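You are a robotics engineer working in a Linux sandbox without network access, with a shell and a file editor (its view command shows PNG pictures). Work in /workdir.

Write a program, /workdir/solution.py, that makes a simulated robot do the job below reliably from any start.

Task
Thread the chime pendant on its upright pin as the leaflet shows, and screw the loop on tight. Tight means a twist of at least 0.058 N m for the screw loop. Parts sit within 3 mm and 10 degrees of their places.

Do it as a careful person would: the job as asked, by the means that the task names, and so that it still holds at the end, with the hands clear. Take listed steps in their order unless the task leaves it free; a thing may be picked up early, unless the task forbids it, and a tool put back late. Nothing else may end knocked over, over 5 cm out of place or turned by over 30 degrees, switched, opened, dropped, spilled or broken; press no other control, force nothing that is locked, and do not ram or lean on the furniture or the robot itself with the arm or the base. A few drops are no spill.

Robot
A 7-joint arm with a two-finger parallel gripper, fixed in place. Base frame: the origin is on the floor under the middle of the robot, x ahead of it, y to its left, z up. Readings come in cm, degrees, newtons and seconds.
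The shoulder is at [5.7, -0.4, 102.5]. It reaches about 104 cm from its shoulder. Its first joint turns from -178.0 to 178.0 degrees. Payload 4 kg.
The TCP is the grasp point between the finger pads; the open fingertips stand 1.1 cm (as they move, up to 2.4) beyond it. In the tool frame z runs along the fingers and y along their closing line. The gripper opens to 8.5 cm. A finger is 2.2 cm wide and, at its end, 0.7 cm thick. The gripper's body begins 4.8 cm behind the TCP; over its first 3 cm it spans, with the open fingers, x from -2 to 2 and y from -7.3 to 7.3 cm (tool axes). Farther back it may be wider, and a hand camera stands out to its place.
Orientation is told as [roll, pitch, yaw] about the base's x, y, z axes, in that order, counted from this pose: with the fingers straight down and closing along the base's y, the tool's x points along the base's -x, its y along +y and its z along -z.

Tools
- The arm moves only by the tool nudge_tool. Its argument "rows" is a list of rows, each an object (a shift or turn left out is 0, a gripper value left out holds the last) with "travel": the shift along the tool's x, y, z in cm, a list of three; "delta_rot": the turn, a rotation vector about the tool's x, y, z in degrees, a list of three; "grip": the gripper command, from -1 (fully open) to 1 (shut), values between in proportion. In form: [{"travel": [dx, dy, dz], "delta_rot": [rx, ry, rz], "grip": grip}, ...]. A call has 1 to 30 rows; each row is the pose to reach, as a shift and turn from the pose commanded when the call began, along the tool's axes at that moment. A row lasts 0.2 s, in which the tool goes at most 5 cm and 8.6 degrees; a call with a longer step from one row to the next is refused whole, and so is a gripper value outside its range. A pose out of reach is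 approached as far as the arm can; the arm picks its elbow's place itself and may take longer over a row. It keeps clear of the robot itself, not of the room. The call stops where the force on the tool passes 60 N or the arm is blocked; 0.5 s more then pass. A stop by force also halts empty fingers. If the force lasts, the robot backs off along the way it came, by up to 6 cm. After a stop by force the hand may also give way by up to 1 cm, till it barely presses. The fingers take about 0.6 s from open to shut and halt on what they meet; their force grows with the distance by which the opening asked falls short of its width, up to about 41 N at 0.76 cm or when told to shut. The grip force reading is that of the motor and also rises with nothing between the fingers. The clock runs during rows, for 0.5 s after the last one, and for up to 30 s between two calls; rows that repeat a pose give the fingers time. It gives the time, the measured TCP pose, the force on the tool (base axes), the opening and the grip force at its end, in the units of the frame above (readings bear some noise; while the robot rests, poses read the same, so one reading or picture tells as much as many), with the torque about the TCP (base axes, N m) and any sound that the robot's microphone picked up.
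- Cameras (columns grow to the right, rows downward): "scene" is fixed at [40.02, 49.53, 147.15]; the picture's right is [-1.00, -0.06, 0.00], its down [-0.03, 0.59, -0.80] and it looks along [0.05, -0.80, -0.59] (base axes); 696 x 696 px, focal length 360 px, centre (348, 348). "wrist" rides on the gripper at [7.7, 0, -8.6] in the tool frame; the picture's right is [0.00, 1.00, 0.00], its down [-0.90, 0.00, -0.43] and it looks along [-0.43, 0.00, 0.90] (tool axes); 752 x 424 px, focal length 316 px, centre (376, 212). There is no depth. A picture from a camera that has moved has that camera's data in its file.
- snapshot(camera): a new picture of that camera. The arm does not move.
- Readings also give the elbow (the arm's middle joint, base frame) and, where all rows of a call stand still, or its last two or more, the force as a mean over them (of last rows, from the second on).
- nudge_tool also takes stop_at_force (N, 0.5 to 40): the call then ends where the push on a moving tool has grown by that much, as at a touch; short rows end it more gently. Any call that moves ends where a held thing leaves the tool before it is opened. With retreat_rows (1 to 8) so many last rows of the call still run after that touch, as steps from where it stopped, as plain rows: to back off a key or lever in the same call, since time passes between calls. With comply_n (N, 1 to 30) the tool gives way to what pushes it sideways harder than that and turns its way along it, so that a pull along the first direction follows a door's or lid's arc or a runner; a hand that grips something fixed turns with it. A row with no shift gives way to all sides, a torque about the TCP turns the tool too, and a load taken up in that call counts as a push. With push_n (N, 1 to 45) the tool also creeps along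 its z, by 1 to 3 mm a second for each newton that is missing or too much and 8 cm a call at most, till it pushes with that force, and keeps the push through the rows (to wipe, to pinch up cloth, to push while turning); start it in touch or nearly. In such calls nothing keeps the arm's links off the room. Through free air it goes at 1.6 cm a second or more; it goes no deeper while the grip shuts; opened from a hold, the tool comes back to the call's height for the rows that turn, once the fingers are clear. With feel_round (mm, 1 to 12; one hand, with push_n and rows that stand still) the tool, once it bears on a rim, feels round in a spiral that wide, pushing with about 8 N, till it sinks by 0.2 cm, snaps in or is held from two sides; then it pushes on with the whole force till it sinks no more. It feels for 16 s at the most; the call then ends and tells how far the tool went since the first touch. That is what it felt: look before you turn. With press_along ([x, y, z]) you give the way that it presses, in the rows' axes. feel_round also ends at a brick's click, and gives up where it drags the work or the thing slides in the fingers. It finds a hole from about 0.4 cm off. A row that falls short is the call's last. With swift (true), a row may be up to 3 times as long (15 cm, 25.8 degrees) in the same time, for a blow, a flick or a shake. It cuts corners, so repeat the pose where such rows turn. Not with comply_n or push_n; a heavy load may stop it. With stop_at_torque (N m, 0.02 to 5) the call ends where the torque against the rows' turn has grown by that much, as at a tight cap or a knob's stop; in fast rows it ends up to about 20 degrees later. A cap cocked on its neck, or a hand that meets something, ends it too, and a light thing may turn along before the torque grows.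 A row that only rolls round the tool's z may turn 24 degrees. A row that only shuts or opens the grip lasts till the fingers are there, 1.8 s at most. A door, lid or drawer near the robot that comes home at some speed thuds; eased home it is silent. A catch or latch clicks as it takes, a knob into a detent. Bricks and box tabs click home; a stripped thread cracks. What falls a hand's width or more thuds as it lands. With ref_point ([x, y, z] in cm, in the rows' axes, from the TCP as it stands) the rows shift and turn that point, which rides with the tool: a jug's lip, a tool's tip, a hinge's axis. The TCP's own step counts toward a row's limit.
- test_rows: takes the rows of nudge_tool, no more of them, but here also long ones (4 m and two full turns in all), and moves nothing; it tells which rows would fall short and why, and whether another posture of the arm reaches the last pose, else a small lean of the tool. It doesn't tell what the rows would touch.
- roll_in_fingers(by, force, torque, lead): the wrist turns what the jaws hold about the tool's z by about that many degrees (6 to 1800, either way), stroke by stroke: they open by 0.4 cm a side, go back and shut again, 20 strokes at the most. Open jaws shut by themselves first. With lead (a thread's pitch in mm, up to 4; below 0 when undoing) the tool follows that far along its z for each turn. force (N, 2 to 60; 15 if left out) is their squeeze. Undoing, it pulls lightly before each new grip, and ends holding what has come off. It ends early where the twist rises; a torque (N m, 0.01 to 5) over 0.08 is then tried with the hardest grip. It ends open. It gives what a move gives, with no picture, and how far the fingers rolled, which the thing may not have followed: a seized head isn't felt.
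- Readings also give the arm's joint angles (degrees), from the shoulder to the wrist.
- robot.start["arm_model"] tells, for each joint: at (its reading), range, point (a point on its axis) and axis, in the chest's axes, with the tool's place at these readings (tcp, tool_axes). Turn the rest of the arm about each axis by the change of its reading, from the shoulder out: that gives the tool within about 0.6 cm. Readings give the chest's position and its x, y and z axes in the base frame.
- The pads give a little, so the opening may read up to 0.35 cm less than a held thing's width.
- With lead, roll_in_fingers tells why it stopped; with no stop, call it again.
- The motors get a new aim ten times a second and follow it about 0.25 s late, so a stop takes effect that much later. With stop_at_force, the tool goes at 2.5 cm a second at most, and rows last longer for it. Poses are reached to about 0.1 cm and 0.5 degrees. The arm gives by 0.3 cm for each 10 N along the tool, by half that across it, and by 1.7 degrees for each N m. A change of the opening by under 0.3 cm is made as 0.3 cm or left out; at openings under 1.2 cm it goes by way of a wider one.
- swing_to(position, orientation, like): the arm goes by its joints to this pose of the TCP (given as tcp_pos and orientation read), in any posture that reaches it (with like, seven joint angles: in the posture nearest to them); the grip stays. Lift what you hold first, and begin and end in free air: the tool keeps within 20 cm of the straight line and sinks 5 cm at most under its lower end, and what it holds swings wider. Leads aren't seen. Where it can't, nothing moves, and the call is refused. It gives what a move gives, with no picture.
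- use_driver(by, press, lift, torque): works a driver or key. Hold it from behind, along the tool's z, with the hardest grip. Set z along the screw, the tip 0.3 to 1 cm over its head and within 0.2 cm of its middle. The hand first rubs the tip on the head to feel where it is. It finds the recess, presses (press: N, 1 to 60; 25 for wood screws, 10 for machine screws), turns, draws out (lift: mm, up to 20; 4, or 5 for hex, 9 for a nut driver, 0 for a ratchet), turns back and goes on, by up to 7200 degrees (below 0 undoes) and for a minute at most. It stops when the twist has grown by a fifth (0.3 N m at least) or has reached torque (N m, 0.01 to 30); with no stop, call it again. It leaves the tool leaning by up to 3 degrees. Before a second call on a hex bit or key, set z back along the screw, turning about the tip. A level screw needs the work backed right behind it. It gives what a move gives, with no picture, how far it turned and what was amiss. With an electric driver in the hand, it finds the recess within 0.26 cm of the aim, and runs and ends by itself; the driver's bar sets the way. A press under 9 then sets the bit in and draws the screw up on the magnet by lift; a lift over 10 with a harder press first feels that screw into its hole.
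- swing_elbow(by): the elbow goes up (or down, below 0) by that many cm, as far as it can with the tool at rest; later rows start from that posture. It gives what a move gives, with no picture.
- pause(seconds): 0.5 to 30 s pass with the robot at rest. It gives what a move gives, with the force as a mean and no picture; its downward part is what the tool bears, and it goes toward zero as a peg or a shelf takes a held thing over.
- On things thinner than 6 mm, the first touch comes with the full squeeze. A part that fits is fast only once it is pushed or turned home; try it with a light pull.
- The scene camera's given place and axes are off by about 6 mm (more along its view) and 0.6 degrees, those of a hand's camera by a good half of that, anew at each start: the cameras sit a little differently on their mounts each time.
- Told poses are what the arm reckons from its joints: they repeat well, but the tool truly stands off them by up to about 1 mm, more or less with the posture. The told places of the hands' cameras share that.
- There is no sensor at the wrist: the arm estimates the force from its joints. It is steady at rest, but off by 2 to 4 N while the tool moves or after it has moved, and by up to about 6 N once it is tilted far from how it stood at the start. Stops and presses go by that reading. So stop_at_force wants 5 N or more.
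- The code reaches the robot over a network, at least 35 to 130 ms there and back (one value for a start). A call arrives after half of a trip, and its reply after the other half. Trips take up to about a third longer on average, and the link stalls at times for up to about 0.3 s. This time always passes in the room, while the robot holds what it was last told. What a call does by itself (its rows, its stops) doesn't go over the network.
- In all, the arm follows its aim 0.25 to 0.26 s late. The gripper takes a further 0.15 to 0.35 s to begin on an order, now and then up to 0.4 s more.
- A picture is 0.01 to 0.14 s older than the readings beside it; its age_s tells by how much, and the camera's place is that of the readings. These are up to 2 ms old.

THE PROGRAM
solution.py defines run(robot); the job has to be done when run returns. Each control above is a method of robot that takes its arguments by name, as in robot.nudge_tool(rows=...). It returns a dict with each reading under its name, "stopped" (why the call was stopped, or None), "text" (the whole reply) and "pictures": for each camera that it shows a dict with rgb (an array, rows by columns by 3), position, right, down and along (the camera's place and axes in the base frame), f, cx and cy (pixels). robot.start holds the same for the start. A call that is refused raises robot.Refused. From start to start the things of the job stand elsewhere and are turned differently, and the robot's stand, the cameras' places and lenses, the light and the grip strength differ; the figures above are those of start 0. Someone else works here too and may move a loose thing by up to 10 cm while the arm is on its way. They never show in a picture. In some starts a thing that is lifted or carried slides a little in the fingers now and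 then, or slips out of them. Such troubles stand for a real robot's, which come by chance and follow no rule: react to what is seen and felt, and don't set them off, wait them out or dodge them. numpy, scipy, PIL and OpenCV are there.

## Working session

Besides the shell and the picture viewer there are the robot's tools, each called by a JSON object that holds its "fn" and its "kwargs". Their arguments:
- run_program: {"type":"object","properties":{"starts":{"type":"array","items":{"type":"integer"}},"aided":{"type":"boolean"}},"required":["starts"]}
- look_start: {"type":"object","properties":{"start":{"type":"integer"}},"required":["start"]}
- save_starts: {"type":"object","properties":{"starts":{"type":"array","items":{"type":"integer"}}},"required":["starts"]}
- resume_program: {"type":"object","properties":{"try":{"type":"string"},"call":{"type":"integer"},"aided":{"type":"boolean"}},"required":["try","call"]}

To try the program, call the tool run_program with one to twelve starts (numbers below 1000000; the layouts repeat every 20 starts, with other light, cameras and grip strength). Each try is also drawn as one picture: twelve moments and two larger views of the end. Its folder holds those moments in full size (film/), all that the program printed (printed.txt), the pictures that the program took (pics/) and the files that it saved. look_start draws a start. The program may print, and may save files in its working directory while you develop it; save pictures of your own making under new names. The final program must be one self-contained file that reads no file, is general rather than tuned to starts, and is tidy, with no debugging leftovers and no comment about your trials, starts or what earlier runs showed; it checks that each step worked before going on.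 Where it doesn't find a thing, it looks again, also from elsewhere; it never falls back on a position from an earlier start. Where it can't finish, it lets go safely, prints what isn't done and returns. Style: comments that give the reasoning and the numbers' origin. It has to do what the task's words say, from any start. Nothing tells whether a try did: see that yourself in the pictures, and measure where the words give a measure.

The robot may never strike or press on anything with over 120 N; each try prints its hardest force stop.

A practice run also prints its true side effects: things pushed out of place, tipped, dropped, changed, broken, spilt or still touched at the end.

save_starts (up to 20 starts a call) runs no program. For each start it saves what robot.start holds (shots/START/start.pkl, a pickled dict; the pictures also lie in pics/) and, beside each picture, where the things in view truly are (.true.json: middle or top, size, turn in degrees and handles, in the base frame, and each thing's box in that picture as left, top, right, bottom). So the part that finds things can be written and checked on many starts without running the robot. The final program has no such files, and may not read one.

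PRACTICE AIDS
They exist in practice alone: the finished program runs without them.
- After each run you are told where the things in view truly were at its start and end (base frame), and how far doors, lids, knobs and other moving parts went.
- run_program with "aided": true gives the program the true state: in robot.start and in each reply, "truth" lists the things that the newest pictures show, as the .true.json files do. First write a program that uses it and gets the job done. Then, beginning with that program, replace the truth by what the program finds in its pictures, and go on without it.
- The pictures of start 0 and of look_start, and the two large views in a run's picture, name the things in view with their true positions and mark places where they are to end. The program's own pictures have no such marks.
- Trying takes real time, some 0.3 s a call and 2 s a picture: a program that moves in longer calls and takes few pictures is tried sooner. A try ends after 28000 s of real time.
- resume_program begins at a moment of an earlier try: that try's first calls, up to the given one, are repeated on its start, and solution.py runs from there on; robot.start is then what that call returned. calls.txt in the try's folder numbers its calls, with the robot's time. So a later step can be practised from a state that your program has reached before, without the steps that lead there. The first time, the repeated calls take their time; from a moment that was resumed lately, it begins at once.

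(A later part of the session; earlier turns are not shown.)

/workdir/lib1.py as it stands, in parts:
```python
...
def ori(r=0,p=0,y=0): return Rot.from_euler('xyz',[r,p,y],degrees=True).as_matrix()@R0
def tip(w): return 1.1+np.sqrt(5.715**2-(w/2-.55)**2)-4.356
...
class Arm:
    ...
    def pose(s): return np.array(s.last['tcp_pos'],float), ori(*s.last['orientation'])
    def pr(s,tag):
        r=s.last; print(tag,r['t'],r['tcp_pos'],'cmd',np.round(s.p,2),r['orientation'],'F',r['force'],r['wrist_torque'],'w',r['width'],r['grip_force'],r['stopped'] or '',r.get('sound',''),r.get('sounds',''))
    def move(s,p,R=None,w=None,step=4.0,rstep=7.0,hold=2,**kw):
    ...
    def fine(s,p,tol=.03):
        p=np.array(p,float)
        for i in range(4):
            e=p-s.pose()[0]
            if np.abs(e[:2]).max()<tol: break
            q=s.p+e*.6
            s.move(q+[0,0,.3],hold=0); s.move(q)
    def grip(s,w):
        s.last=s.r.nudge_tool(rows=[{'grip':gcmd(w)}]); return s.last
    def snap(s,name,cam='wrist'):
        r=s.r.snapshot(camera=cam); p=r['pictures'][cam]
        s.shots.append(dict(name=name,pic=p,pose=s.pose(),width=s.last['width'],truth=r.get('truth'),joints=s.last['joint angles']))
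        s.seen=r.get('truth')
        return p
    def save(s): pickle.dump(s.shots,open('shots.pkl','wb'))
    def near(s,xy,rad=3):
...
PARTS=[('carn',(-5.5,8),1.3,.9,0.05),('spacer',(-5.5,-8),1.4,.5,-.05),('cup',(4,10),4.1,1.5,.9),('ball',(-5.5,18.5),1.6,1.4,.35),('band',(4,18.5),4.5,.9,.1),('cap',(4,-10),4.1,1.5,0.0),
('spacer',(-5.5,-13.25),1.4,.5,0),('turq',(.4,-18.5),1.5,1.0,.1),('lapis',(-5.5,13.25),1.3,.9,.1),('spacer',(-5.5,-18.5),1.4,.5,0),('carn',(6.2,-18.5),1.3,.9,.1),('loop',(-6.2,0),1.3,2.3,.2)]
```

{"fn": "resume_program", "kwargs": {"try": "010_start0", "call": 397, "aided": true}}

```text
start 0: the program ran to its end; ended at 846 s after 141 calls; force stops 0; side effects: none; picture: runs/011_start0/film.png
truly, at the start (base frame, cm): carnelian bead middle [50.0, 3.0, 92.3], turned -90.0 degrees; fluted spacer middle [50.0, -13.0, 92.1], turned -90.0 degrees; pierced dome middle [59.5, 5.0, 92.6], turned -90.0 degrees; chime ball middle [50.0, 13.5, 92.6], turned -90.0 degrees; gilt band middle [59.5, 13.5, 92.3], turned -90.0 degrees; pierced dome middle [59.5, -15.0, 92.6], turned -90.0 degrees; fluted spacer middle [50.0, -18.2, 92.1], turned -90.0 degrees; turquoise bead middle [55.9, -23.5, 92.4], turned -90.0 degrees; lapis bead middle [50.0, 8.2, 92.3], turned -90.0 degrees; fluted spacer middle [50.0, -23.5, 92.1], turned -90.0 degrees; carnelian bead middle [61.7, -23.5, 92.3], turned -90.0 degrees; screw loop middle [49.3, -5.0, 93.0], turned -90.0 degrees
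truly, at the end (base frame, cm): carnelian bead middle [55.5, -5.1, 93.6], turned -92.0 degrees; fluted spacer middle [55.4, -5.0, 94.3], turned -93.0 degrees; pierced dome middle [55.5, -5.0, 95.3], turned -90.0 degrees; chime ball middle [55.5, -5.0, 95.7], turned -90.0 degrees; gilt band middle [59.5, 13.5, 92.3], turned -89.0 degrees; pierced dome middle [55.5, -5.0, 96.8], turned -91.0 degrees; fluted spacer middle [55.5, -5.0, 97.8], turned -91.0 degrees; turquoise bead middle [55.5, -5.0, 98.6], turned -95.0 degrees; lapis bead middle [55.5, -5.0, 99.5], turned -99.0 degrees; fluted spacer middle [55.5, -5.0, 100.2], turned -104.0 degrees; carnelian bead middle [55.5, -5.0, 100.9], turned -109.0 degrees; screw loop middle [55.5, -5.0, 102.5], turned -122.0 degrees; bead board middle [55.5, -5.0, 91.4], turned -90.0 degrees; pendant leaflet middle [75.3, -3.1, 102.0], turned -89.0 degrees; medium doming die middle [76.0, 22.0, 92.6], turned -90.0 degrees; hand file middle [83.0, -37.5, 91.1], turned -86.0 degrees
truly, parts that move: chain-nose pliers handle turns from 0 (shut) to 28 (open) degrees: 0 at the start, 0 to 0 on the way, 0 at the end
[0.15, 0.11, 0.14, 0.14, 0.14, 0.14] turqu -94.0 98.1 screw -103.0 101.4 camyaw -25.558
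[0.06, 0.06, 0.06, 0.05, 0.05, 0.05] turqu -93.0 98.1 screw -102.0 101.4 camyaw -25.817
w 1.0 1.28 19.2 turqu -93.0 98.1 screw -101.0 101.4 camyaw 99.735
   0.21 19.2    0.0 19.7    0.16 19.5 
   held [0.14, 0.13, 0.13, 0.13, 0.14, 0.13] turqu -94.0 98.1 screw -104.0 101.4 camyaw 54.811
   free [0.09, 0.08, 0.07, 0.09, 0.09, 0.06] turqu -93.0 98.1 screw -103.0 101.4 camyaw 54.816
w 0.8 1.28 22.4 turqu -93.0 98.1 screw -102.0 101.4 camyaw 99.666
   -0.09 21.6    0.05 21.2    0.12 22.4 
   held [0.11, 0.09, 0.11, 0.09, 0.1, 0.11] turqu -94.0 98.1 screw -105.0 101.4 camyaw 54.733
   free [0.05, 0.04, 0.04, 0.03, 0.03, 0.04] turqu -93.0 98.1 screw -104.0 101.4 camyaw 54.733
w 0.6 1.28 32.0 turqu -93.0 98.1 screw -104.0 101.4 camyaw 99.427
   0.1 30.9    -0.07 24.5    0.1 24.8 
   held [0.08, 0.06, 0.05, 0.05, 0.05, 0.05] turqu -95.0 98.1 screw -108.0 101.4 camyaw 54.989
   free [-0.02, -0.04, -0.03, -0.02, -0.02, -0.03] turqu -94.0 98.1 screw -107.0 101.4 camyaw 54.500
w 0 1.28 40.8 turqu -94.0 98.1 screw -107.0 101.4 camyaw 99.416
   0.12 40.3    0.18 41.0    0.08 40.7 
   held [0.04, 0.04, 0.02, 0.02, 0.02, 0.0] turqu -95.0 98.1 screw -114.0 101.4 camyaw 55.021
   free [-0.06, -0.06, -0.05, -0.06, -0.06, -0.07] turqu -94.0 98.1 screw -113.0 101.4 camyaw 54.500
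w 0 1.28 40.8 turqu -94.0 98.1 screw -112.0 101.4 camyaw 99.462
   0.1 40.9    0.15 40.9    0.2 40.7 
   held [0.16, 0.15, 0.13, 0.14, 0.12, 0.12] turqu -96.0 98.1 screw -118.0 101.4 camyaw 54.935
   free [0.18, 0.18, 0.17, 0.18, 0.16, 0.16] turqu -95.0 98.1 screw -117.0 101.4 camyaw 54.425
w 0 1.28 40.6 turqu -95.0 98.1 screw -117.0 101.4 camyaw 99.788
   0.19 41.3    0.17 40.6    0.24 41.4 
   held [0.2, 0.18, 0.17, 0.16, 0.16, 0.17] turqu -97.0 98.1 screw -123.0 101.4 camyaw 54.795
   free [0.09, 0.1, 0.09, 0.09, 0.08, 0.11] turqu -95.0 98.1 screw -122.0 101.4 camyaw 54.795
```

```bash
cd /workdir; head -8 runs/011_start0/printed.txt
```

```text
[0.15, 0.11, 0.14, 0.14, 0.14, 0.14] turqu -94.0 98.1 screw -103.0 101.4 camyaw -25.558
[0.06, 0.06, 0.06, 0.05, 0.05, 0.05] turqu -93.0 98.1 screw -102.0 101.4 camyaw -25.817
w 1.0 1.28 19.2 turqu -93.0 98.1 screw -101.0 101.4 camyaw 99.735
   0.21 19.2    0.0 19.7    0.16 19.5 
   held [0.14, 0.13, 0.13, 0.13, 0.14, 0.13] turqu -94.0 98.1 screw -104.0 101.4 camyaw 54.811
   free [0.09, 0.08, 0.07, 0.09, 0.09, 0.06] turqu -93.0 98.1 screw -103.0 101.4 camyaw 54.816
w 0.8 1.28 22.4 turqu -93.0 98.1 screw -102.0 101.4 camyaw 99.666
   -0.09 21.6    0.05 21.2    0.12 22.4 
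```

```bash
cd /workdir && tail -1 runs/011_start0/calls.txt; cat lib1.py > solution.py; cat >> solution.py <<'EOF'
def run(robot):
    a=Arm(robot); pin=np.array([55.5,-5]); TOP=102.3
    def loop():
        p=a.snap('r')
        a.ly=[t['yaw'] for t in a.seen if t['name']=='screw loop'][0]
        return ' '.join(f"{t['name'][:5]} {t['yaw']} {t['foot_top_z'][0]}" for t in a.seen if t['name'] in ('screw loop','pendant pin','turquoise bead'))+' camyaw %.2f'%np.degrees(np.arctan2(-p['right'][0],p['right'][1]))
    def tq(n=3):
        return round(float(np.mean([robot.pause(seconds=.5)['wrist_torque'][2] for i in range(n)])),3)
    def extra(r): return [l for l in r['text'].split('\n') if not l.startswith(('chest','elbow','joint','mean f','grip_f','t:','tcp','orien','force','wrist','width'))] or ''
    try:
        a.grip(2.0); print(loop()); y=a.ly%180
        if y<90: y+=180
        a.move([55.48,-5,105.2],ori(0,0,y/2+30)); a.move([55.48,-5,105.2],ori(0,0,y)); 
        for i in range(16):
            a.grip(0); w=a.last['width']; y-=8.1
            r=a.move(a.p,ori(0,0,y),rstep=2,hold=1); e=extra(r); a.move(a.p,hold=0)
            h=tq(); l=loop(); w2=a.last['width']; a.grip(1.2); f=tq(); print(w,w2,h,f,round(h-f,3),e,l,'|',loop())
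    finally: a.save()
EOF
```

```text
538 846.4 s snapshot
```

{"fn": "resume_program", "kwargs": {"try": "011_start0", "call": 538, "aided": true}}

```text
start 0: the program ran to its end; ended at 1049 s after 196 calls; force stops 0; side effects: none; picture: runs/012_start0/film.png
truly, at the start (base frame, cm): carnelian bead middle [50.0, 3.0, 92.3], turned -90.0 degrees; fluted spacer middle [50.0, -13.0, 92.1], turned -90.0 degrees; pierced dome middle [59.5, 5.0, 92.6], turned -90.0 degrees; chime ball middle [50.0, 13.5, 92.6], turned -90.0 degrees; gilt band middle [59.5, 13.5, 92.3], turned -90.0 degrees; pierced dome middle [59.5, -15.0, 92.6], turned -90.0 degrees; fluted spacer middle [50.0, -18.2, 92.1], turned -90.0 degrees; turquoise bead middle [55.9, -23.5, 92.4], turned -90.0 degrees; lapis bead middle [50.0, 8.2, 92.3], turned -90.0 degrees; fluted spacer middle [50.0, -23.5, 92.1], turned -90.0 degrees; carnelian bead middle [61.7, -23.5, 92.3], turned -90.0 degrees; screw loop middle [49.3, -5.0, 93.0], turned -90.0 degrees
truly, at the end (base frame, cm): carnelian bead middle [55.5, -5.1, 93.6], turned -93.0 degrees; fluted spacer middle [55.4, -5.0, 94.3], turned -95.0 degrees; pierced dome middle [55.5, -5.0, 95.3], turned -92.0 degrees; chime ball middle [55.5, -5.0, 95.7], turned -92.0 degrees; gilt band middle [59.5, 13.5, 92.3], turned -89.0 degrees; pierced dome middle [55.5, -5.0, 96.8], turned -93.0 degrees; fluted spacer middle [55.5, -5.0, 97.8], turned -94.0 degrees; turquoise bead middle [55.5, -5.0, 98.6], turned -109.0 degrees; lapis bead middle [55.5, -5.0, 99.5], turned -126.0 degrees; fluted spacer middle [55.5, -5.0, 100.2], turned -143.0 degrees; carnelian bead middle [55.5, -5.0, 100.9], turned -161.0 degrees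; screw loop middle [55.5, -5.0, 102.5], turned 117.0 degrees; bead board middle [55.5, -5.0, 91.4], turned -90.0 degrees; pendant leaflet middle [75.3, -3.1, 102.0], turned -89.0 degrees; medium doming die middle [76.0, 22.0, 92.6], turned -90.0 degrees; hand file middle [83.0, -37.5, 91.1], turned -86.0 degrees
truly, parts that move: chain-nose pliers handle turns from 0 (shut) to 28 (open) degrees: 0 at the start, 0 to 0 on the way, 0 at the end
turqu -95.0 98.1 screw -122.0 101.4 camyaw 54.81
0.32 0.36 0.103 -0.073 0.176  turqu -98.0 98.1 screw -130.0 101.4 camyaw -130.10 | turqu -96.0 98.1 screw -128.0 101.4 camyaw -130.10
0.32 0.36 0.013 -0.133 0.146  turqu -99.0 98.1 screw -137.0 101.4 camyaw -137.93 | turqu -97.0 98.1 screw -136.0 101.4 camyaw -138.42
0.32 0.36 0.067 -0.107 0.174  turqu -100.0 98.1 screw -145.0 101.4 camyaw -146.03 | turqu -97.0 98.1 screw -143.0 101.4 camyaw -146.54
0.32 0.36 0.26 0.113 0.147  turqu -101.0 98.1 screw -153.0 101.4 camyaw -154.19 | turqu -98.0 98.1 screw -151.0 101.4 camyaw -154.70
0.32 0.36 0.293 0.077 0.216  turqu -102.0 98.1 screw -162.0 101.4 camyaw -162.31 | turqu -99.0 98.1 screw -159.0 101.4 camyaw -162.80
0.36 0.36 0.237 -0.033 0.27  turqu -103.0 98.1 screw -169.0 101.4 camyaw -170.24 | turqu -100.0 98.1 screw -167.0 101.4 camyaw -170.73
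0.36 0.36 0.197 -0.073 0.27  turqu -104.0 98.1 screw -178.0 101.4 camyaw -178.65 | turqu -101.0 98.1 screw -175.0 101.4 camyaw -178.66
0.36 0.36 0.28 -0.003 0.283  turqu -105.0 98.1 screw 175.0 101.4 camyaw 173.56 | turqu -102.0 98.1 screw 178.0 101.4 camyaw 173.04
0.36 0.4 0.37 0.087 0.283  turqu -106.0 98.1 screw 167.0 101.4 camyaw 165.47 | turqu -103.0 98.1 screw 170.0 101.4 camyaw 164.94
0.36 0.4 0.407 0.113 0.294  turqu -107.0 98.1 screw 159.0 101.4 camyaw 157.34 | turqu -103.0 98.1 screw 162.0 101.4 camyaw 156.85
0.36 0.4 0.39 0.053 0.337  turqu -108.0 98.1 screw 151.0 101.4 camyaw 149.32 | turqu -104.0 98.1 screw 155.0 101.4 camyaw 148.81
0.36 0.44 0.37 0.07 0.3  turqu -110.0 98.1 screw 143.0 101.4 camyaw 141.21 | turqu -105.0 98.1 screw 147.0 101.4 camyaw 140.70
0.36 0.44 0.49 0.143 0.347  turqu -111.0 98.1 screw 135.0 101.4 camyaw 133.39 | turqu -106.0 98.1 screw 139.0 101.4 camyaw 132.37
0.36 0.44 0.41 0.023 0.387  turqu -112.0 98.1 screw 127.0 101.4 camyaw 125.18 | turqu -107.0 98.1 screw 132.0 101.4 camyaw 124.65
0.36 0.48 0.51 0.113 0.397  turqu -113.0 98.1 screw 120.0 101.4 camyaw 117.10 | turqu -108.0 98.1 screw 125.0 101.4 camyaw 116.37
0.36 0.48 0.417 0.08 0.337  turqu -114.0 98.1 screw 113.0 101.4 camyaw 109.13 | turqu -109.0 98.1 screw 117.0 101.4 camyaw 108.10
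```

```bash
cd /workdir && cat lib1.py > solution.py; cat >> solution.py <<'EOF'
def run(robot):
    a=Arm(robot); TOP=102.3; YAW=25; W=ori(0,0,YAW)
    state={}
    def things(): return a.last.get('truth') or []
    def see(name):
        a.snap(name); return a.seen
    def find(T,name,xy,rad=14):
        c=[t for t in T if t['name']==name and np.hypot(*(np.array(t['centre'][:2])-xy))<rad]
        return min(c,key=lambda t:np.hypot(*(np.array(t['centre'][:2])-xy))) if c else None
    NAME=dict(carn='carnelian bead',spacer='fluted spacer',cup='pierced dome',cap='pierced dome',ball='chime ball',band='gilt band',turq='turquoise bead',lapis='lapis bead',loop='screw loop')
    rel=[95.7,95.7,94.7,95.9,96.0,96.7,97.9,98.4,99.4,100.3,100.8,102.05]
    try:
        a.last=robot.swing_to(position=[42,0,120],orientation=[0,0,YAW],like=[0,10,0,80,0,90,-155]); a.p,a.R=a.pose(); a.pr('swing'); print(a.last['joint angles'])
        a.move([48,0,120],W); T=see('look')
        b=[t for t in T if t['name']=='bead board'][0]; pin=np.array(b['centre'][:2]); print(b)
        for j,(off,yaw,rx,ry) in enumerate([((0,0,110),0,0,0),((0,0,110),45,0,0),((0,0,110),90,0,0),((0,0,110),135,0,0),((0,0,112),90,0,22),((0,0,112),25,0,22),((4,0,110),25,0,-15),((0,6,110),25,20,0),((0,-6,110),25,-20,0),((3,0,120),25,0,0),((0,0,107),25,0,0)]):
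            a.move([pin[0]+off[0],pin[1]+off[1],off[2]],ori(0,0,yaw)@Rot.from_euler('xy',[rx,ry],degrees=True).as_matrix(),hold=3); T=see(f'cal{j}')
        for t in T:
            if t['name'] in ('bead board','pendant leaflet'): print(t['name'],np.round(np.array(t['centre'][:2])-pin,1),t['yaw'])
        for k,(name,off,D,H,low) in enumerate(PARTS):
            home=xy=pin+off; z0=91.9
            for attempt in range(3):
                tag=f'{k}_{attempt}'
                zt=z0+max(low,.1 if z0<91.5 else -1)+tip(D); hang=zt-z0
                a.move([*xy,108],W,w=D+1.2); a.move([*xy,zt+3.5]); t=find(see(tag+'hover'),NAME[name],xy)
                if t is None: print(name,'not seen'); return
                if np.hypot(*(np.array(t['centre'][:2])-xy))>.15 or abs(t['foot_top_z'][0]-z0)>.15 or 5<t['tilt']<175:
                    print(name,'MOVED',np.round(np.array(t['centre'][:2])-home,1),t['tilt'],t['foot_top_z'])
                    if 8<t['tilt']<172: return
                    xy=np.array(t['centre'][:2]); z0=t['foot_top_z'][0]; zt=z0+max(low,.1 if z0<91.5 else -1)+tip(D); hang=zt-z0; a.move([*xy,zt+3.5]); see(tag+'hover2')
                a.move([*xy,zt],step=1.5); a.grip(D-.3); see(tag+'grip'); g=a.last['grip_force']
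                lost=False; log=''
                for p,st in (([*xy,zt+1.2],.5),([*xy,TOP+hang+1.5],4),([*pin,TOP+hang+1.5],4)):
                    r=a.move(p,step=st)
                    t=find(things(),NAME[name],a.pose()[0][:2],3)
                    if t: log+=f" {np.round(np.array(t['centre'])-a.pose()[0]+[0,0,hang-H/2],1).tolist()}t{t['tilt']}"
                    if r['stopped']: a.pr('LOST '+name); print([l for l in r['text'].split('\n') if l.startswith(('sound','heard'))]); lost=True; see(tag+'lost'); break
                print(name,g,log)
                if not lost: break
            else: return
            a.fine([*pin,a.p[2]]); see(f'{k}above')
            a.move([*a.p[:2],TOP+hang+.2-(1 if name=='cap' else 0)],step=.5)
            if name=='loop': a.move([*a.p[:2],rel[k]+hang],step=.1,stop_at_force=6); see(f'{k}in'); return
            r=a.move([*a.p[:2],a.p[2]-1.4],step=.2,stop_at_force=6); see(f'{k}in')
            if r['stopped']: a.pr('stop'); a.near(pin); return
            r=a.move([*a.p[:2],rel[k]+hang],step=.5,stop_at_force=6)
            if r['stopped']: a.pr('stop2'); a.near(pin)
            a.grip(D+.6); a.move([*a.p[:2],107]); t=[t for t in see(f'{k}after') if t['name']==NAME[name] and np.hypot(*(np.array(t['centre'][:2])-pin))<2]; print('   ',[(x['foot_top_z'][0],x['tilt']) for x in t])
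    finally: a.save()
EOF
```

```text
(no output)
```

{"fn": "run_program", "kwargs": {"starts": [1,3,4,6,8,13], "aided": true}}

```text
start 1: the program ran to its end; ended at 338 s after 262 calls; force stops 0; side effects: chime leaflet is still touched; picture: runs/013_start1/film.png
truly, at the start (base frame, cm): fluted spacer middle [50.0, -8.0, 92.1], turned -90.0 degrees; pierced dome middle [59.5, 10.0, 92.6], turned -90.0 degrees; chime ball middle [50.0, 18.5, 92.6], turned -90.0 degrees; gilt band middle [59.5, 18.5, 92.3], turned -90.0 degrees; pierced dome middle [59.5, -10.0, 92.6], turned -90.0 degrees; fluted spacer middle [50.0, -13.2, 92.1], turned -90.0 degrees; turquoise bead middle [55.9, -18.5, 92.4], turned -90.0 degrees; fluted spacer middle [50.0, -18.5, 92.1], turned -90.0 degrees; carnelian bead middle [61.7, -18.5, 92.3], turned -90.0 degrees; screw loop middle [49.3, 0.0, 93.0], turned -90.0 degrees; pendant pin middle [55.5, 0.0, 96.8], turned -90.0 degrees
truly, at the end (base frame, cm): pierced dome middle [59.5, 10.0, 92.6], turned -92.0 degrees; gilt band middle [59.5, 18.5, 92.3], turned -90.0 degrees; pierced dome middle [59.5, -10.0, 92.6], turned -90.0 degrees; fluted spacer middle [50.0, -13.2, 92.1], turned -90.0 degrees; turquoise bead middle [55.9, -18.5, 92.4], turned -90.0 degrees; fluted spacer middle [50.0, -18.5, 92.1], turned -90.0 degrees; carnelian bead middle [52.6, -3.5, 91.6], turned -88.0 degrees; screw loop middle [49.3, 0.0, 93.0], turned -90.0 degrees; binding wire spool middle [76.0, -22.5, 92.5], turned -90.0 degrees; pendant leaflet middle [75.0, 1.0, 102.0], turned -88.0 degrees; silver ring middle [74.3, -31.3, 90.6], turned -90.0 degrees; silver ring middle [76.7, -31.3, 90.6], turned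 -90.0 degrees; hand file middle [83.0, -32.5, 91.1], turned -86.0 degrees; pendant pin middle [55.5, 0.0, 96.8], turned -90.0 degrees; silver ring middle [73.5, -33.7, 90.6], turned -90.0 degrees; parts dish middle [75.5, -33.0, 90.9], turned -90.0 degrees
swing 15.1 [41.93, -0.0, 120.0] cmd [ 41.93  -0.   120.  ] [0.0, -0.3, 25.3] F [1.3, 1.3, 0.7] [-0.19, 0.24, -0.05] w 8.52 0.1   
[3.8, 6.8, 4.9, 70.9, -0.7, 102.0, -153.7]
{'name': 'bead board', 'centre': [55.5, 0.0, 91.4], 'size': [46.0, 17.0, 2.9], 'yaw': -90.0, 'tilt': 0, 'foot_top_z': [90.0, 92.9]}
bead board [0. 0.] -90.0
pendant leaflet [19.   0.8] -90.0
carn 0.0 
    []
spacer 0.1 
    []
cup 0.0 
    []
ball 0.1 
    []
band 0.1 
    []
cap 0.1 
    []
spacer 0.1 
    []
turq 3.1 
    []
lapis 0.0 
    []
spacer 4.7 
    []
carn not seen

start 3: the program ran to its end; ended at 47 s after 28 calls; force stops 0; side effects: none; picture: runs/013_start3/film.png
truly, at the start (base frame, cm): carnelian bead middle [60.0, 13.0, 92.3], turned -90.0 degrees; pierced dome middle [69.5, 15.0, 92.6], turned -90.0 degrees; chime ball middle [60.0, 23.5, 92.6], turned -90.0 degrees; gilt band middle [69.5, 23.5, 92.3], turned -90.0 degrees; pierced dome middle [69.5, -5.0, 92.6], turned -90.0 degrees; fluted spacer middle [60.0, -8.2, 92.1], turned -90.0 degrees; turquoise bead middle [65.9, -13.5, 92.4], turned -90.0 degrees; lapis bead middle [60.0, 18.2, 92.3], turned -90.0 degrees; fluted spacer middle [60.0, -13.5, 92.1], turned -90.0 degrees
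truly, at the end (base frame, cm): fluted spacer middle [60.0, -3.0, 92.1], turned -90.0 degrees; pierced dome middle [69.5, 15.0, 92.6], turned -90.0 degrees; gilt band middle [69.5, 23.5, 92.3], turned -90.0 degrees; pierced dome middle [69.5, -5.0, 92.6], turned -90.0 degrees; turquoise bead middle [65.9, -13.5, 92.4], turned -90.0 degrees; screw loop middle [59.3, 5.0, 93.0], turned -90.0 degrees; pendant pin middle [65.5, 5.0, 96.8], turned -90.0 degrees; bead board middle [65.5, 5.0, 91.4], turned -90.0 degrees; pendant leaflet middle [84.5, 5.8, 102.0], turned -90.0 degrees; binding wire spool middle [86.0, -17.5, 92.5], turned -90.0 degrees; medium doming die middle [86.0, 32.0, 92.6], turned -90.0 degrees; silver ring middle [84.3, -26.3, 90.6], turned -90.0 degrees; silver ring middle [83.5, -28.7, 90.6], turned -90.0 degrees; silver ring middle [86.7, -26.3, 90.6], turned -90.0 degrees
swing 14.9 [41.97, 0.05, 119.98] cmd [4.1970e+01 5.0000e-02 1.1998e+02] [0.0, -0.2, 25.3] F [1.2, -1.0, 1.0] [0.17, 0.24, 0.02] w 8.53 0.0   
[2.6, 6.9, 3.4, 70.8, -0.5, 102.1, -154.1]
{'name': 'bead board', 'centre': [65.5, 5.0, 91.4], 'size': [46.0, 17.0, 2.9], 'yaw': -90.0, 'tilt': 0, 'foot_top_z': [90.0, 92.9]}
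bead board [0. 0.] -90.0
pendant leaflet [19.   0.8] -90.0
carn not seen

start 4: the program ran to its end; ended at 47 s after 40 calls; force stops 0; side effects: chime carnelian0 is still touched; picture: runs/013_start4/film.png
truly, at the start (base frame, cm): carnelian bead middle [45.0, 13.0, 92.3], turned -90.0 degrees; fluted spacer middle [45.0, -3.0, 92.1], turned -90.0 degrees; pierced dome middle [54.5, 15.0, 92.6], turned -90.0 degrees; chime ball middle [45.0, 23.5, 92.6], turned -90.0 degrees; gilt band middle [54.5, 23.5, 92.3], turned -90.0 degrees; pierced dome middle [54.5, -5.0, 92.6], turned -90.0 degrees; fluted spacer middle [45.0, -8.2, 92.1], turned -90.0 degrees; turquoise bead middle [50.9, -13.5, 92.4], turned -90.0 degrees; fluted spacer middle [45.0, -13.5, 92.1], turned -90.0 degrees; carnelian bead middle [56.7, -13.5, 92.3], turned -90.0 degrees; screw loop middle [44.3, 5.0, 93.0], turned -90.0 degrees; pendant pin middle [50.5, 5.0, 96.8], turned -90.0 degrees; silver ring middle [68.5, -28.7, 90.6], turned -90.0 degrees; silver ring middle [69.3, -26.3, 90.6], turned -90.0 degrees; binding wire spool middle [71.0, -17.5, 92.5], turned -90.0 degrees; bead board middle [50.5, 5.0, 91.4], turned -90.0 degrees
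truly, at the end (base frame, cm): carnelian bead middle [50.9, 5.2, 102.7], turned -92.0 degrees; fluted spacer middle [45.0, -3.0, 92.1], turned -90.0 degrees; pierced dome middle [54.5, 15.0, 92.6], turned -90.0 degrees; chime ball middle [45.0, 23.5, 92.6], turned -90.0 degrees; gilt band middle [54.5, 23.5, 92.3], turned -90.0 degrees; pierced dome middle [54.5, -5.0, 92.6], turned -90.0 degrees; turquoise bead middle [50.9, -13.5, 92.4], turned -90.0 degrees; lapis bead middle [45.0, 18.2, 92.3], turned -90.0 degrees; carnelian bead middle [56.7, -13.5, 92.3], turned -90.0 degrees; screw loop middle [44.3, 5.0, 93.0], turned -90.0 degrees; pendant pin middle [50.5, 5.0, 96.8], turned -90.0 degrees; bead board middle [50.5, 5.0, 91.4], turned -90.0 degrees; pendant leaflet middle [69.5, 5.8, 102.0], turned -90.0 degrees; binding wire spool middle [71.0, -17.5, 92.5], turned -90.0 degrees; medium doming die middle [71.0, 32.0, 92.6], turned -90.0 degrees; chain-nose pliers handle middle [88.6, 10.5, 90.4], turned to 0.0 degrees (shut 0.0, open 28.0)
truly, parts that move: chain-nose pliers handle turns from 0 (shut) to 28 (open) degrees: 0 at the start, 0 to 0 on the way, 0 at the end
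swing 1.9 [42.02, 0.03, 119.96] cmd [4.2020e+01 3.0000e-02 1.1996e+02] [-0.1, -0.1, 25.0] F [-0.2, 0.2, 1.4] [-0.14, 0.04, -0.07] w 8.53 0.1   
[4.9, 7.0, 6.1, 70.7, -0.7, 102.2, -154.0]
{'name': 'bead board', 'centre': [50.5, 5.0, 91.4], 'size': [46.0, 17.0, 2.9], 'yaw': -90.0, 'tilt': 0, 'foot_top_z': [90.0, 92.9]}
bead board [0. 0.] -90.0
pendant leaflet [19.   0.8] -90.0
carn 15.0  [0.4, 0.2, -0.2]t1 [0.4, 0.2, -0.2]t1 [0.4, 0.2, -0.2]t1
stop 46.9 [50.55, 5.0, 104.92] cmd [ 50.55   5.   104.92] [-0.1, -0.6, 28.3] F [-1.6, 0.6, 1.0] [-0.12, -0.22, -0.15] w 1.27 18.6 stopped in row 5: the force on the tool changed by as much as was asked; the commanded pose now lies on the row's line, as far along as the tool got  
    T carnelian [50.9, 5.2] y-92.0 t15 [102.1, 103.4] | pendant p [50.5, 5.0] y-90.0 t0 [91.2, 102.3]

start 6: the program ran to its end; ended at 369 s after 303 calls; force stops 0; side effects: none; picture: runs/013_start6/film.png
truly, at the start (base frame, cm): carnelian bead middle [50.0, 3.0, 92.3], turned -90.0 degrees; fluted spacer middle [50.0, -13.0, 92.1], turned -90.0 degrees; pierced dome middle [59.5, 5.0, 92.6], turned -90.0 degrees; chime ball middle [50.0, 13.5, 92.6], turned -90.0 degrees; gilt band middle [59.5, 13.5, 92.3], turned -90.0 degrees; pierced dome middle [59.5, -15.0, 92.6], turned -90.0 degrees; fluted spacer middle [50.0, -18.2, 92.1], turned -90.0 degrees; turquoise bead middle [55.9, -23.5, 92.4], turned -90.0 degrees; lapis bead middle [50.0, 8.2, 92.3], turned -90.0 degrees; fluted spacer middle [50.0, -23.5, 92.1], turned -90.0 degrees; carnelian bead middle [61.7, -23.5, 92.3], turned -90.0 degrees; screw loop middle [49.3, -5.0, 93.0], turned -90.0 degrees; pendant pin middle [55.5, -5.0, 96.8], turned -90.0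 degrees; bead board middle [55.5, -5.0, 91.4], turned -90.0 degrees; pendant leaflet middle [74.5, -4.2, 102.0], turned -90.0 degrees
truly, at the end (base frame, cm): carnelian bead middle [50.0, 3.0, 92.3], turned -90.0 degrees; fluted spacer middle [50.4, -13.5, 91.9], turned -117.0 degrees; pierced dome middle [59.5, 5.0, 92.6], turned -92.0 degrees; chime ball middle [50.0, 13.5, 92.6], turned -90.0 degrees; gilt band middle [59.7, 12.7, 92.3], turned -124.0 degrees; pierced dome middle [59.5, -15.1, 92.6], turned -91.0 degrees; turquoise bead middle [55.9, -23.5, 92.4], turned -97.0 degrees; lapis bead middle [50.0, 8.2, 92.3], turned -90.0 degrees; carnelian bead middle [61.7, -23.5, 92.3], turned -90.0 degrees; screw loop middle [50.1, -6.4, 91.8], turned -150.0 degrees; pendant pin middle [55.5, -5.0, 96.8], turned -90.0 degrees; bead board middle [55.5, -5.0, 91.4], turned -90.0 degrees; pendant leaflet middle [74.9, -3.9, 102.0], turned -87.0 degrees; binding wire spool middle [76.0, -27.5, 92.5], turned -90.0 degrees; hand file middle [83.0, -37.5, 91.1], turned -86.0 degrees; parts dish middle [75.5, -38.0, 90.9], turned -90.0 degrees
truly, parts that move: sweeps drawer slides from 0 (shut) to 260 (open) mm: 0 at the start, 0 to 0 on the way, 0 at the end; spark button slides from 0 (shut) to 5 (open) mm: -0 at the start, -0 to -0 on the way, -0 at the end; gas knob turns from 0 (shut) to 90 (open) degrees: 0 at the start, 0 to 0 on the way, 0 at the end
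swing 15.9 [41.98, 0.03, 119.98] cmd [4.1980e+01 3.0000e-02 1.1998e+02] [0.1, 0.1, 25.3] F [0.7, 0.4, -0.3] [-0.27, 0.19, -0.2] w 8.53 0.0   
[-0.2, 7.3, 0.0, 70.3, 0.0, 102.5, -154.6]
{'name': 'bead board', 'centre': [55.5, -5.0, 91.4], 'size': [46.0, 17.0, 2.9], 'yaw': -90.0, 'tilt': 0, 'foot_top_z': [90.0, 92.9]}
bead board [0. 0.] -90.0
pendant leaflet [19.   0.8] -90.0
carn 0.0  [1.5, 1.6, -1.3]t0 [1.7, 1.5, -12.0]t0
    []
spacer 0.0  [-1.8, 0.7, -1.5]t63 [-1.6, 0.6, -12.2]t63
    []
cup 0.0  [2.1, -0.5, -1.4]t180 [2.3, -0.6, -12.1]t180
    []
ball 0.0 
    []
band 1.6 
    []
cap 0.2  [-2.4, -1.2, -1.5]t0 [-2.2, -1.2, -12.3]t0
    []
spacer 0.0 
    []
turq 1.0 
    []
lapis 0.0 
    []
spacer 0.7 
    []
carn 0.1 
    []
loop 18.4  [0.4, 0.2, -2.5]t90 [0.7, 0.1, -13.2]t90

start 8: the program ran to its end; ended at 332 s after 273 calls; force stops 0; side effects: chime bail is still touched; picture: runs/013_start8/film.png
truly, at the start (base frame, cm): carnelian bead middle [45.0, 3.0, 92.3], turned -90.0 degrees; fluted spacer middle [45.0, -13.0, 92.1], turned -90.0 degrees; pierced dome middle [54.5, 5.0, 92.6], turned -90.0 degrees; chime ball middle [45.0, 13.5, 92.6], turned -90.0 degrees; gilt band middle [54.5, 13.5, 92.3], turned -90.0 degrees; pierced dome middle [54.5, -15.0, 92.6], turned -90.0 degrees; fluted spacer middle [45.0, -18.2, 92.1], turned -90.0 degrees; turquoise bead middle [50.9, -23.5, 92.4], turned -90.0 degrees; lapis bead middle [45.0, 8.2, 92.3], turned -90.0 degrees; fluted spacer middle [45.0, -23.5, 92.1], turned -90.0 degrees; carnelian bead middle [56.7, -23.5, 92.3], turned -90.0 degrees; screw loop middle [44.3, -5.0, 93.0], turned -90.0 degrees; pendant pin middle [50.5, -5.0, 96.8], turned -90.0 degrees; bead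 board middle [50.5, -5.0, 91.4], turned -90.0 degrees; pendant leaflet middle [69.5, -4.2, 102.0], turned -90.0 degrees
truly, at the end (base frame, cm): fluted spacer middle [50.4, -5.0, 94.4], turned -93.0 degrees; pierced dome middle [50.5, -4.9, 95.3], turned -89.0 degrees; chime ball middle [50.5, -5.0, 95.7], turned -90.0 degrees; gilt band middle [50.5, -4.9, 96.2], turned -89.0 degrees; pierced dome middle [50.5, -5.0, 97.0], turned -91.0 degrees; fluted spacer middle [50.5, -5.0, 98.0], turned -91.0 degrees; turquoise bead middle [50.6, -5.0, 98.8], turned -90.0 degrees; lapis bead middle [50.5, -5.0, 99.7], turned -92.0 degrees; fluted spacer middle [50.6, -5.0, 100.4], turned -91.0 degrees; carnelian bead middle [50.6, -5.0, 101.1], turned -92.0 degrees; screw loop middle [50.6, -5.0, 103.1], turned -90.0 degrees; bead board middle [50.5, -5.0, 91.4], turned -90.0 degrees; pendant leaflet middle [69.5, -4.2, 102.0], turned -90.0 degrees; binding wire spool middle [71.0, -27.5, 92.5], turned -90.0 degrees; silver ring middle [69.3, -36.3, 90.6], turned -90.0 degrees; silver ring middle [71.7, -36.3, 90.6], turned -90.0 degrees
swing 16.4 [41.99, 0.02, 120.0] cmd [4.199e+01 2.000e-02 1.200e+02] [0.0, -0.1, 25.1] F [1.7, 0.6, -0.1] [-0.15, 0.19, -0.14] w 8.53 0.1   
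[2.6, 7.0, 3.4, 70.6, -0.5, 102.2, -154.2]
{'name': 'bead board', 'centre': [50.5, -5.0, 91.4], 'size': [46.0, 17.0, 2.9], 'yaw': -90.0, 'tilt': 0, 'foot_top_z': [90.0, 92.9]}
bead board [0. 0.] -90.0
pendant leaflet [19.   0.8] -90.0
carn 14.6  [0.0, 0.0, 0.0]t1 [0.0, -0.0, 0.0]t1 [0.1, -0.0, 0.0]t1
    [(93.2, 0)]
spacer 16.9  [0.1, 0.0, 0.0]t1 [0.0, 0.1, -0.0]t1 [0.0, 0.0, -0.0]t1
    [(94.1, 0)]
cup 17.3  [0.1, 0.1, -0.0]t179 [0.1, 0.0, -0.0]t179 [0.1, 0.0, -0.0]t179
    [(94.6, 180)]
ball 17.0  [0.1, 0.0, 0.0]t0 [0.0, -0.0, -0.0]t0 [0.0, -0.0, -0.0]t0
    [(95.0, 0)]
band 17.9  [0.0, 0.1, 0.0]t1 [0.0, 0.0, -0.0]t1 [0.0, 0.0, -0.0]t1
    [(95.7, 0)]
cap 17.2  [0.1, 0.1, 0.0]t1 [0.1, 0.0, 0.0]t1 [0.0, 0.0, -9.3]t180
    [(94.6, 180), (96.3, 0)]
spacer 17.6  [0.1, 0.1, 0.1]t2 [0.1, 0.1, 0.0]t2 [0.1, 0.0, 0.1]t2
    [(94.1, 0), (97.8, 0)]
turq 17.9  [0.1, 0.1, 0.1]t0 [0.1, 0.1, 0.0]t0 [0.1, 0.0, 0.0]t0
    [(98.3, 0)]
lapis 20.1  [-0.1, 0.0, 0.0]t0 [0.0, -0.0, 0.1]t0 [0.1, 0.1, 0.1]t0
    [(99.3, 0)]
spacer 17.7  [0.1, 0.1, -0.0]t1 [0.1, 0.1, -0.0]t1 [0.1, 0.0, -0.1]t1
    [(94.1, 0), (97.8, 0), (100.2, 0)]
carn 13.8  [0.0, 0.0, 0.0]t0 [0.1, 0.1, 0.0]t0 [0.1, 0.1, 0.0]t0
    [(100.7, 0)]
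loop 20.2  [0.1, 0.0, -0.0]t1 [0.0, 0.1, 0.1]t1 [0.1, 0.0, -0.0]t1

start 13: the program ran to its end; ended at 345 s after 277 calls; force stops 0; side effects: chime bail is still touched; picture: runs/013_start13/film.png
truly, at the start (base frame, cm): carnelian bead middle [45.0, -2.0, 92.3], turned -90.0 degrees; fluted spacer middle [45.0, -18.0, 92.1], turned -90.0 degrees; pierced dome middle [54.5, 0.0, 92.6], turned -90.0 degrees; chime ball middle [45.0, 8.5, 92.6], turned -90.0 degrees; gilt band middle [54.5, 8.5, 92.3], turned -90.0 degrees; pierced dome middle [54.5, -20.0, 92.6], turned -90.0 degrees; fluted spacer middle [45.0, -23.2, 92.1], turned -90.0 degrees; turquoise bead middle [50.9, -28.5, 92.4], turned -90.0 degrees; lapis bead middle [45.0, 3.2, 92.3], turned -90.0 degrees; carnelian bead middle [56.7, -28.5, 92.3], turned -90.0 degrees; screw loop middle [44.3, -10.0, 93.0], turned -90.0 degrees; pendant pin middle [50.5, -10.0, 96.8], turned -90.0 degrees; medium doming die middle [71.0, 17.0, 92.6], turned -90.0 degrees; bead board middle [50.5, -10.0, 91.4], turned -90.0 degrees; medium ball punch middle [71.0, 36.6, 95.5], turned -90.0 degrees; pendant leaflet middle [69.5, -9.2, 102.0], turned -90.0 degrees
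truly, at the end (base frame, cm): carnelian bead middle [50.5, -10.0, 93.6], turned -95.0 degrees; fluted spacer middle [50.6, -10.1, 94.3], turned -92.0 degrees; pierced dome middle [50.5, -10.0, 95.3], turned -90.0 degrees; chime ball middle [50.5, -10.1, 95.7], turned -90.0 degrees; gilt band middle [50.5, -10.0, 96.2], turned -91.0 degrees; pierced dome middle [50.4, -10.1, 97.0], turned -89.0 degrees; fluted spacer middle [50.5, -10.1, 98.0], turned -91.0 degrees; turquoise bead middle [50.5, -10.0, 98.8], turned -91.0 degrees; lapis bead middle [50.4, -10.0, 99.7], turned -92.0 degrees; fluted spacer middle [50.5, -10.0, 100.4], turned -92.0 degrees; carnelian bead middle [50.5, -10.0, 101.1], turned -92.0 degrees; screw loop middle [50.5, -10.0, 103.1], turned -90.0 degrees; bead board middle [50.5, -10.0, 91.4], turned -90.0 degrees; pendant leaflet middle [69.5, -9.2, 102.0], turned -90.0 degrees; binding wire spool middle [71.0, -32.5, 92.5], turned -90.0 degrees; medium doming die middle [71.0, 17.0, 92.6], turned -90.0 degrees
truly, parts that move: chain-nose pliers handle turns from 0 (shut) to 28 (open) degrees: 0 at the start, 0 to 0 on the way, 0 at the end
swing 16.0 [41.99, 0.01, 119.96] cmd [4.1990e+01 1.0000e-02 1.1996e+02] [-0.1, 0.1, 25.2] F [-0.3, -1.0, -0.9] [0.13, -0.23, 0.1] w 8.51 0.2   
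[1.8, 7.2, 2.3, 70.5, -0.2, 102.4, -154.3]
{'name': 'bead board', 'centre': [50.5, -10.0, 91.4], 'size': [46.0, 17.0, 2.9], 'yaw': -90.0, 'tilt': 0, 'foot_top_z': [90.0, 92.9]}
bead board [0. 0.] -90.0
pendant leaflet [19.   0.8] -90.0
carn 16.7  [0.0, 0.0, -0.1]t0 [0.0, -0.0, -0.1]t1 [0.0, 0.0, -0.1]t1
    [(93.2, 0)]
spacer 16.8  [0.0, 0.1, 0.1]t2 [0.0, 0.1, 0.0]t2 [0.0, -0.0, 0.0]t2
    [(94.1, 0)]
cup 20.3  [-0.1, 0.0, -0.1]t179 [-0.1, 0.0, -0.1]t179 [-0.0, 0.1, -0.1]t179
    [(94.6, 180)]
ball 19.8  [-0.0, -0.0, -0.1]t0 [0.0, 0.0, -0.2]t0 [-0.1, 0.0, -0.1]t0
    [(95.0, 0)]
band 20.0  [-0.0, 0.0, -0.1]t0 [-0.1, -0.1, -0.0]t0 [-0.0, -0.0, -0.1]t0
    [(95.7, 0)]
cap 20.1  [0.0, -0.0, 0.0]t1 [0.1, 0.0, 0.0]t1 [0.0, 0.0, -9.3]t180
    [(94.6, 180), (96.3, 0)]
spacer 18.3  [0.1, 0.0, -0.1]t1 [-0.0, 0.1, -0.1]t1 [0.0, 0.1, -0.0]t1
    [(94.1, 0), (97.8, 0)]
turq 20.4  [0.1, -0.0, -0.0]t1 [0.0, 0.0, -0.0]t1 [0.0, 0.0, -0.0]t1
    [(98.3, 0)]
lapis 16.7  [-0.0, 0.0, -0.0]t1 [-0.1, -0.0, -0.0]t0 [-0.1, 0.0, -0.1]t0
    [(99.3, 0)]
spacer 17.8  [0.1, 0.0, -0.1]t1 [0.0, 0.0, -0.1]t1 [0.0, 0.1, -0.0]t0
    [(94.1, 0), (97.8, 0), (100.2, 0)]
carn 16.1  [0.1, 0.0, 0.0]t0 [0.0, 0.1, -0.0]t0 [0.1, 0.1, 0.0]t0
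    [(100.7, 0)]
loop 14.4  [-0.1, -0.1, -0.1]t1 [-0.1, 0.0, -0.1]t1 [-0.1, -0.0, -0.1]t1
```

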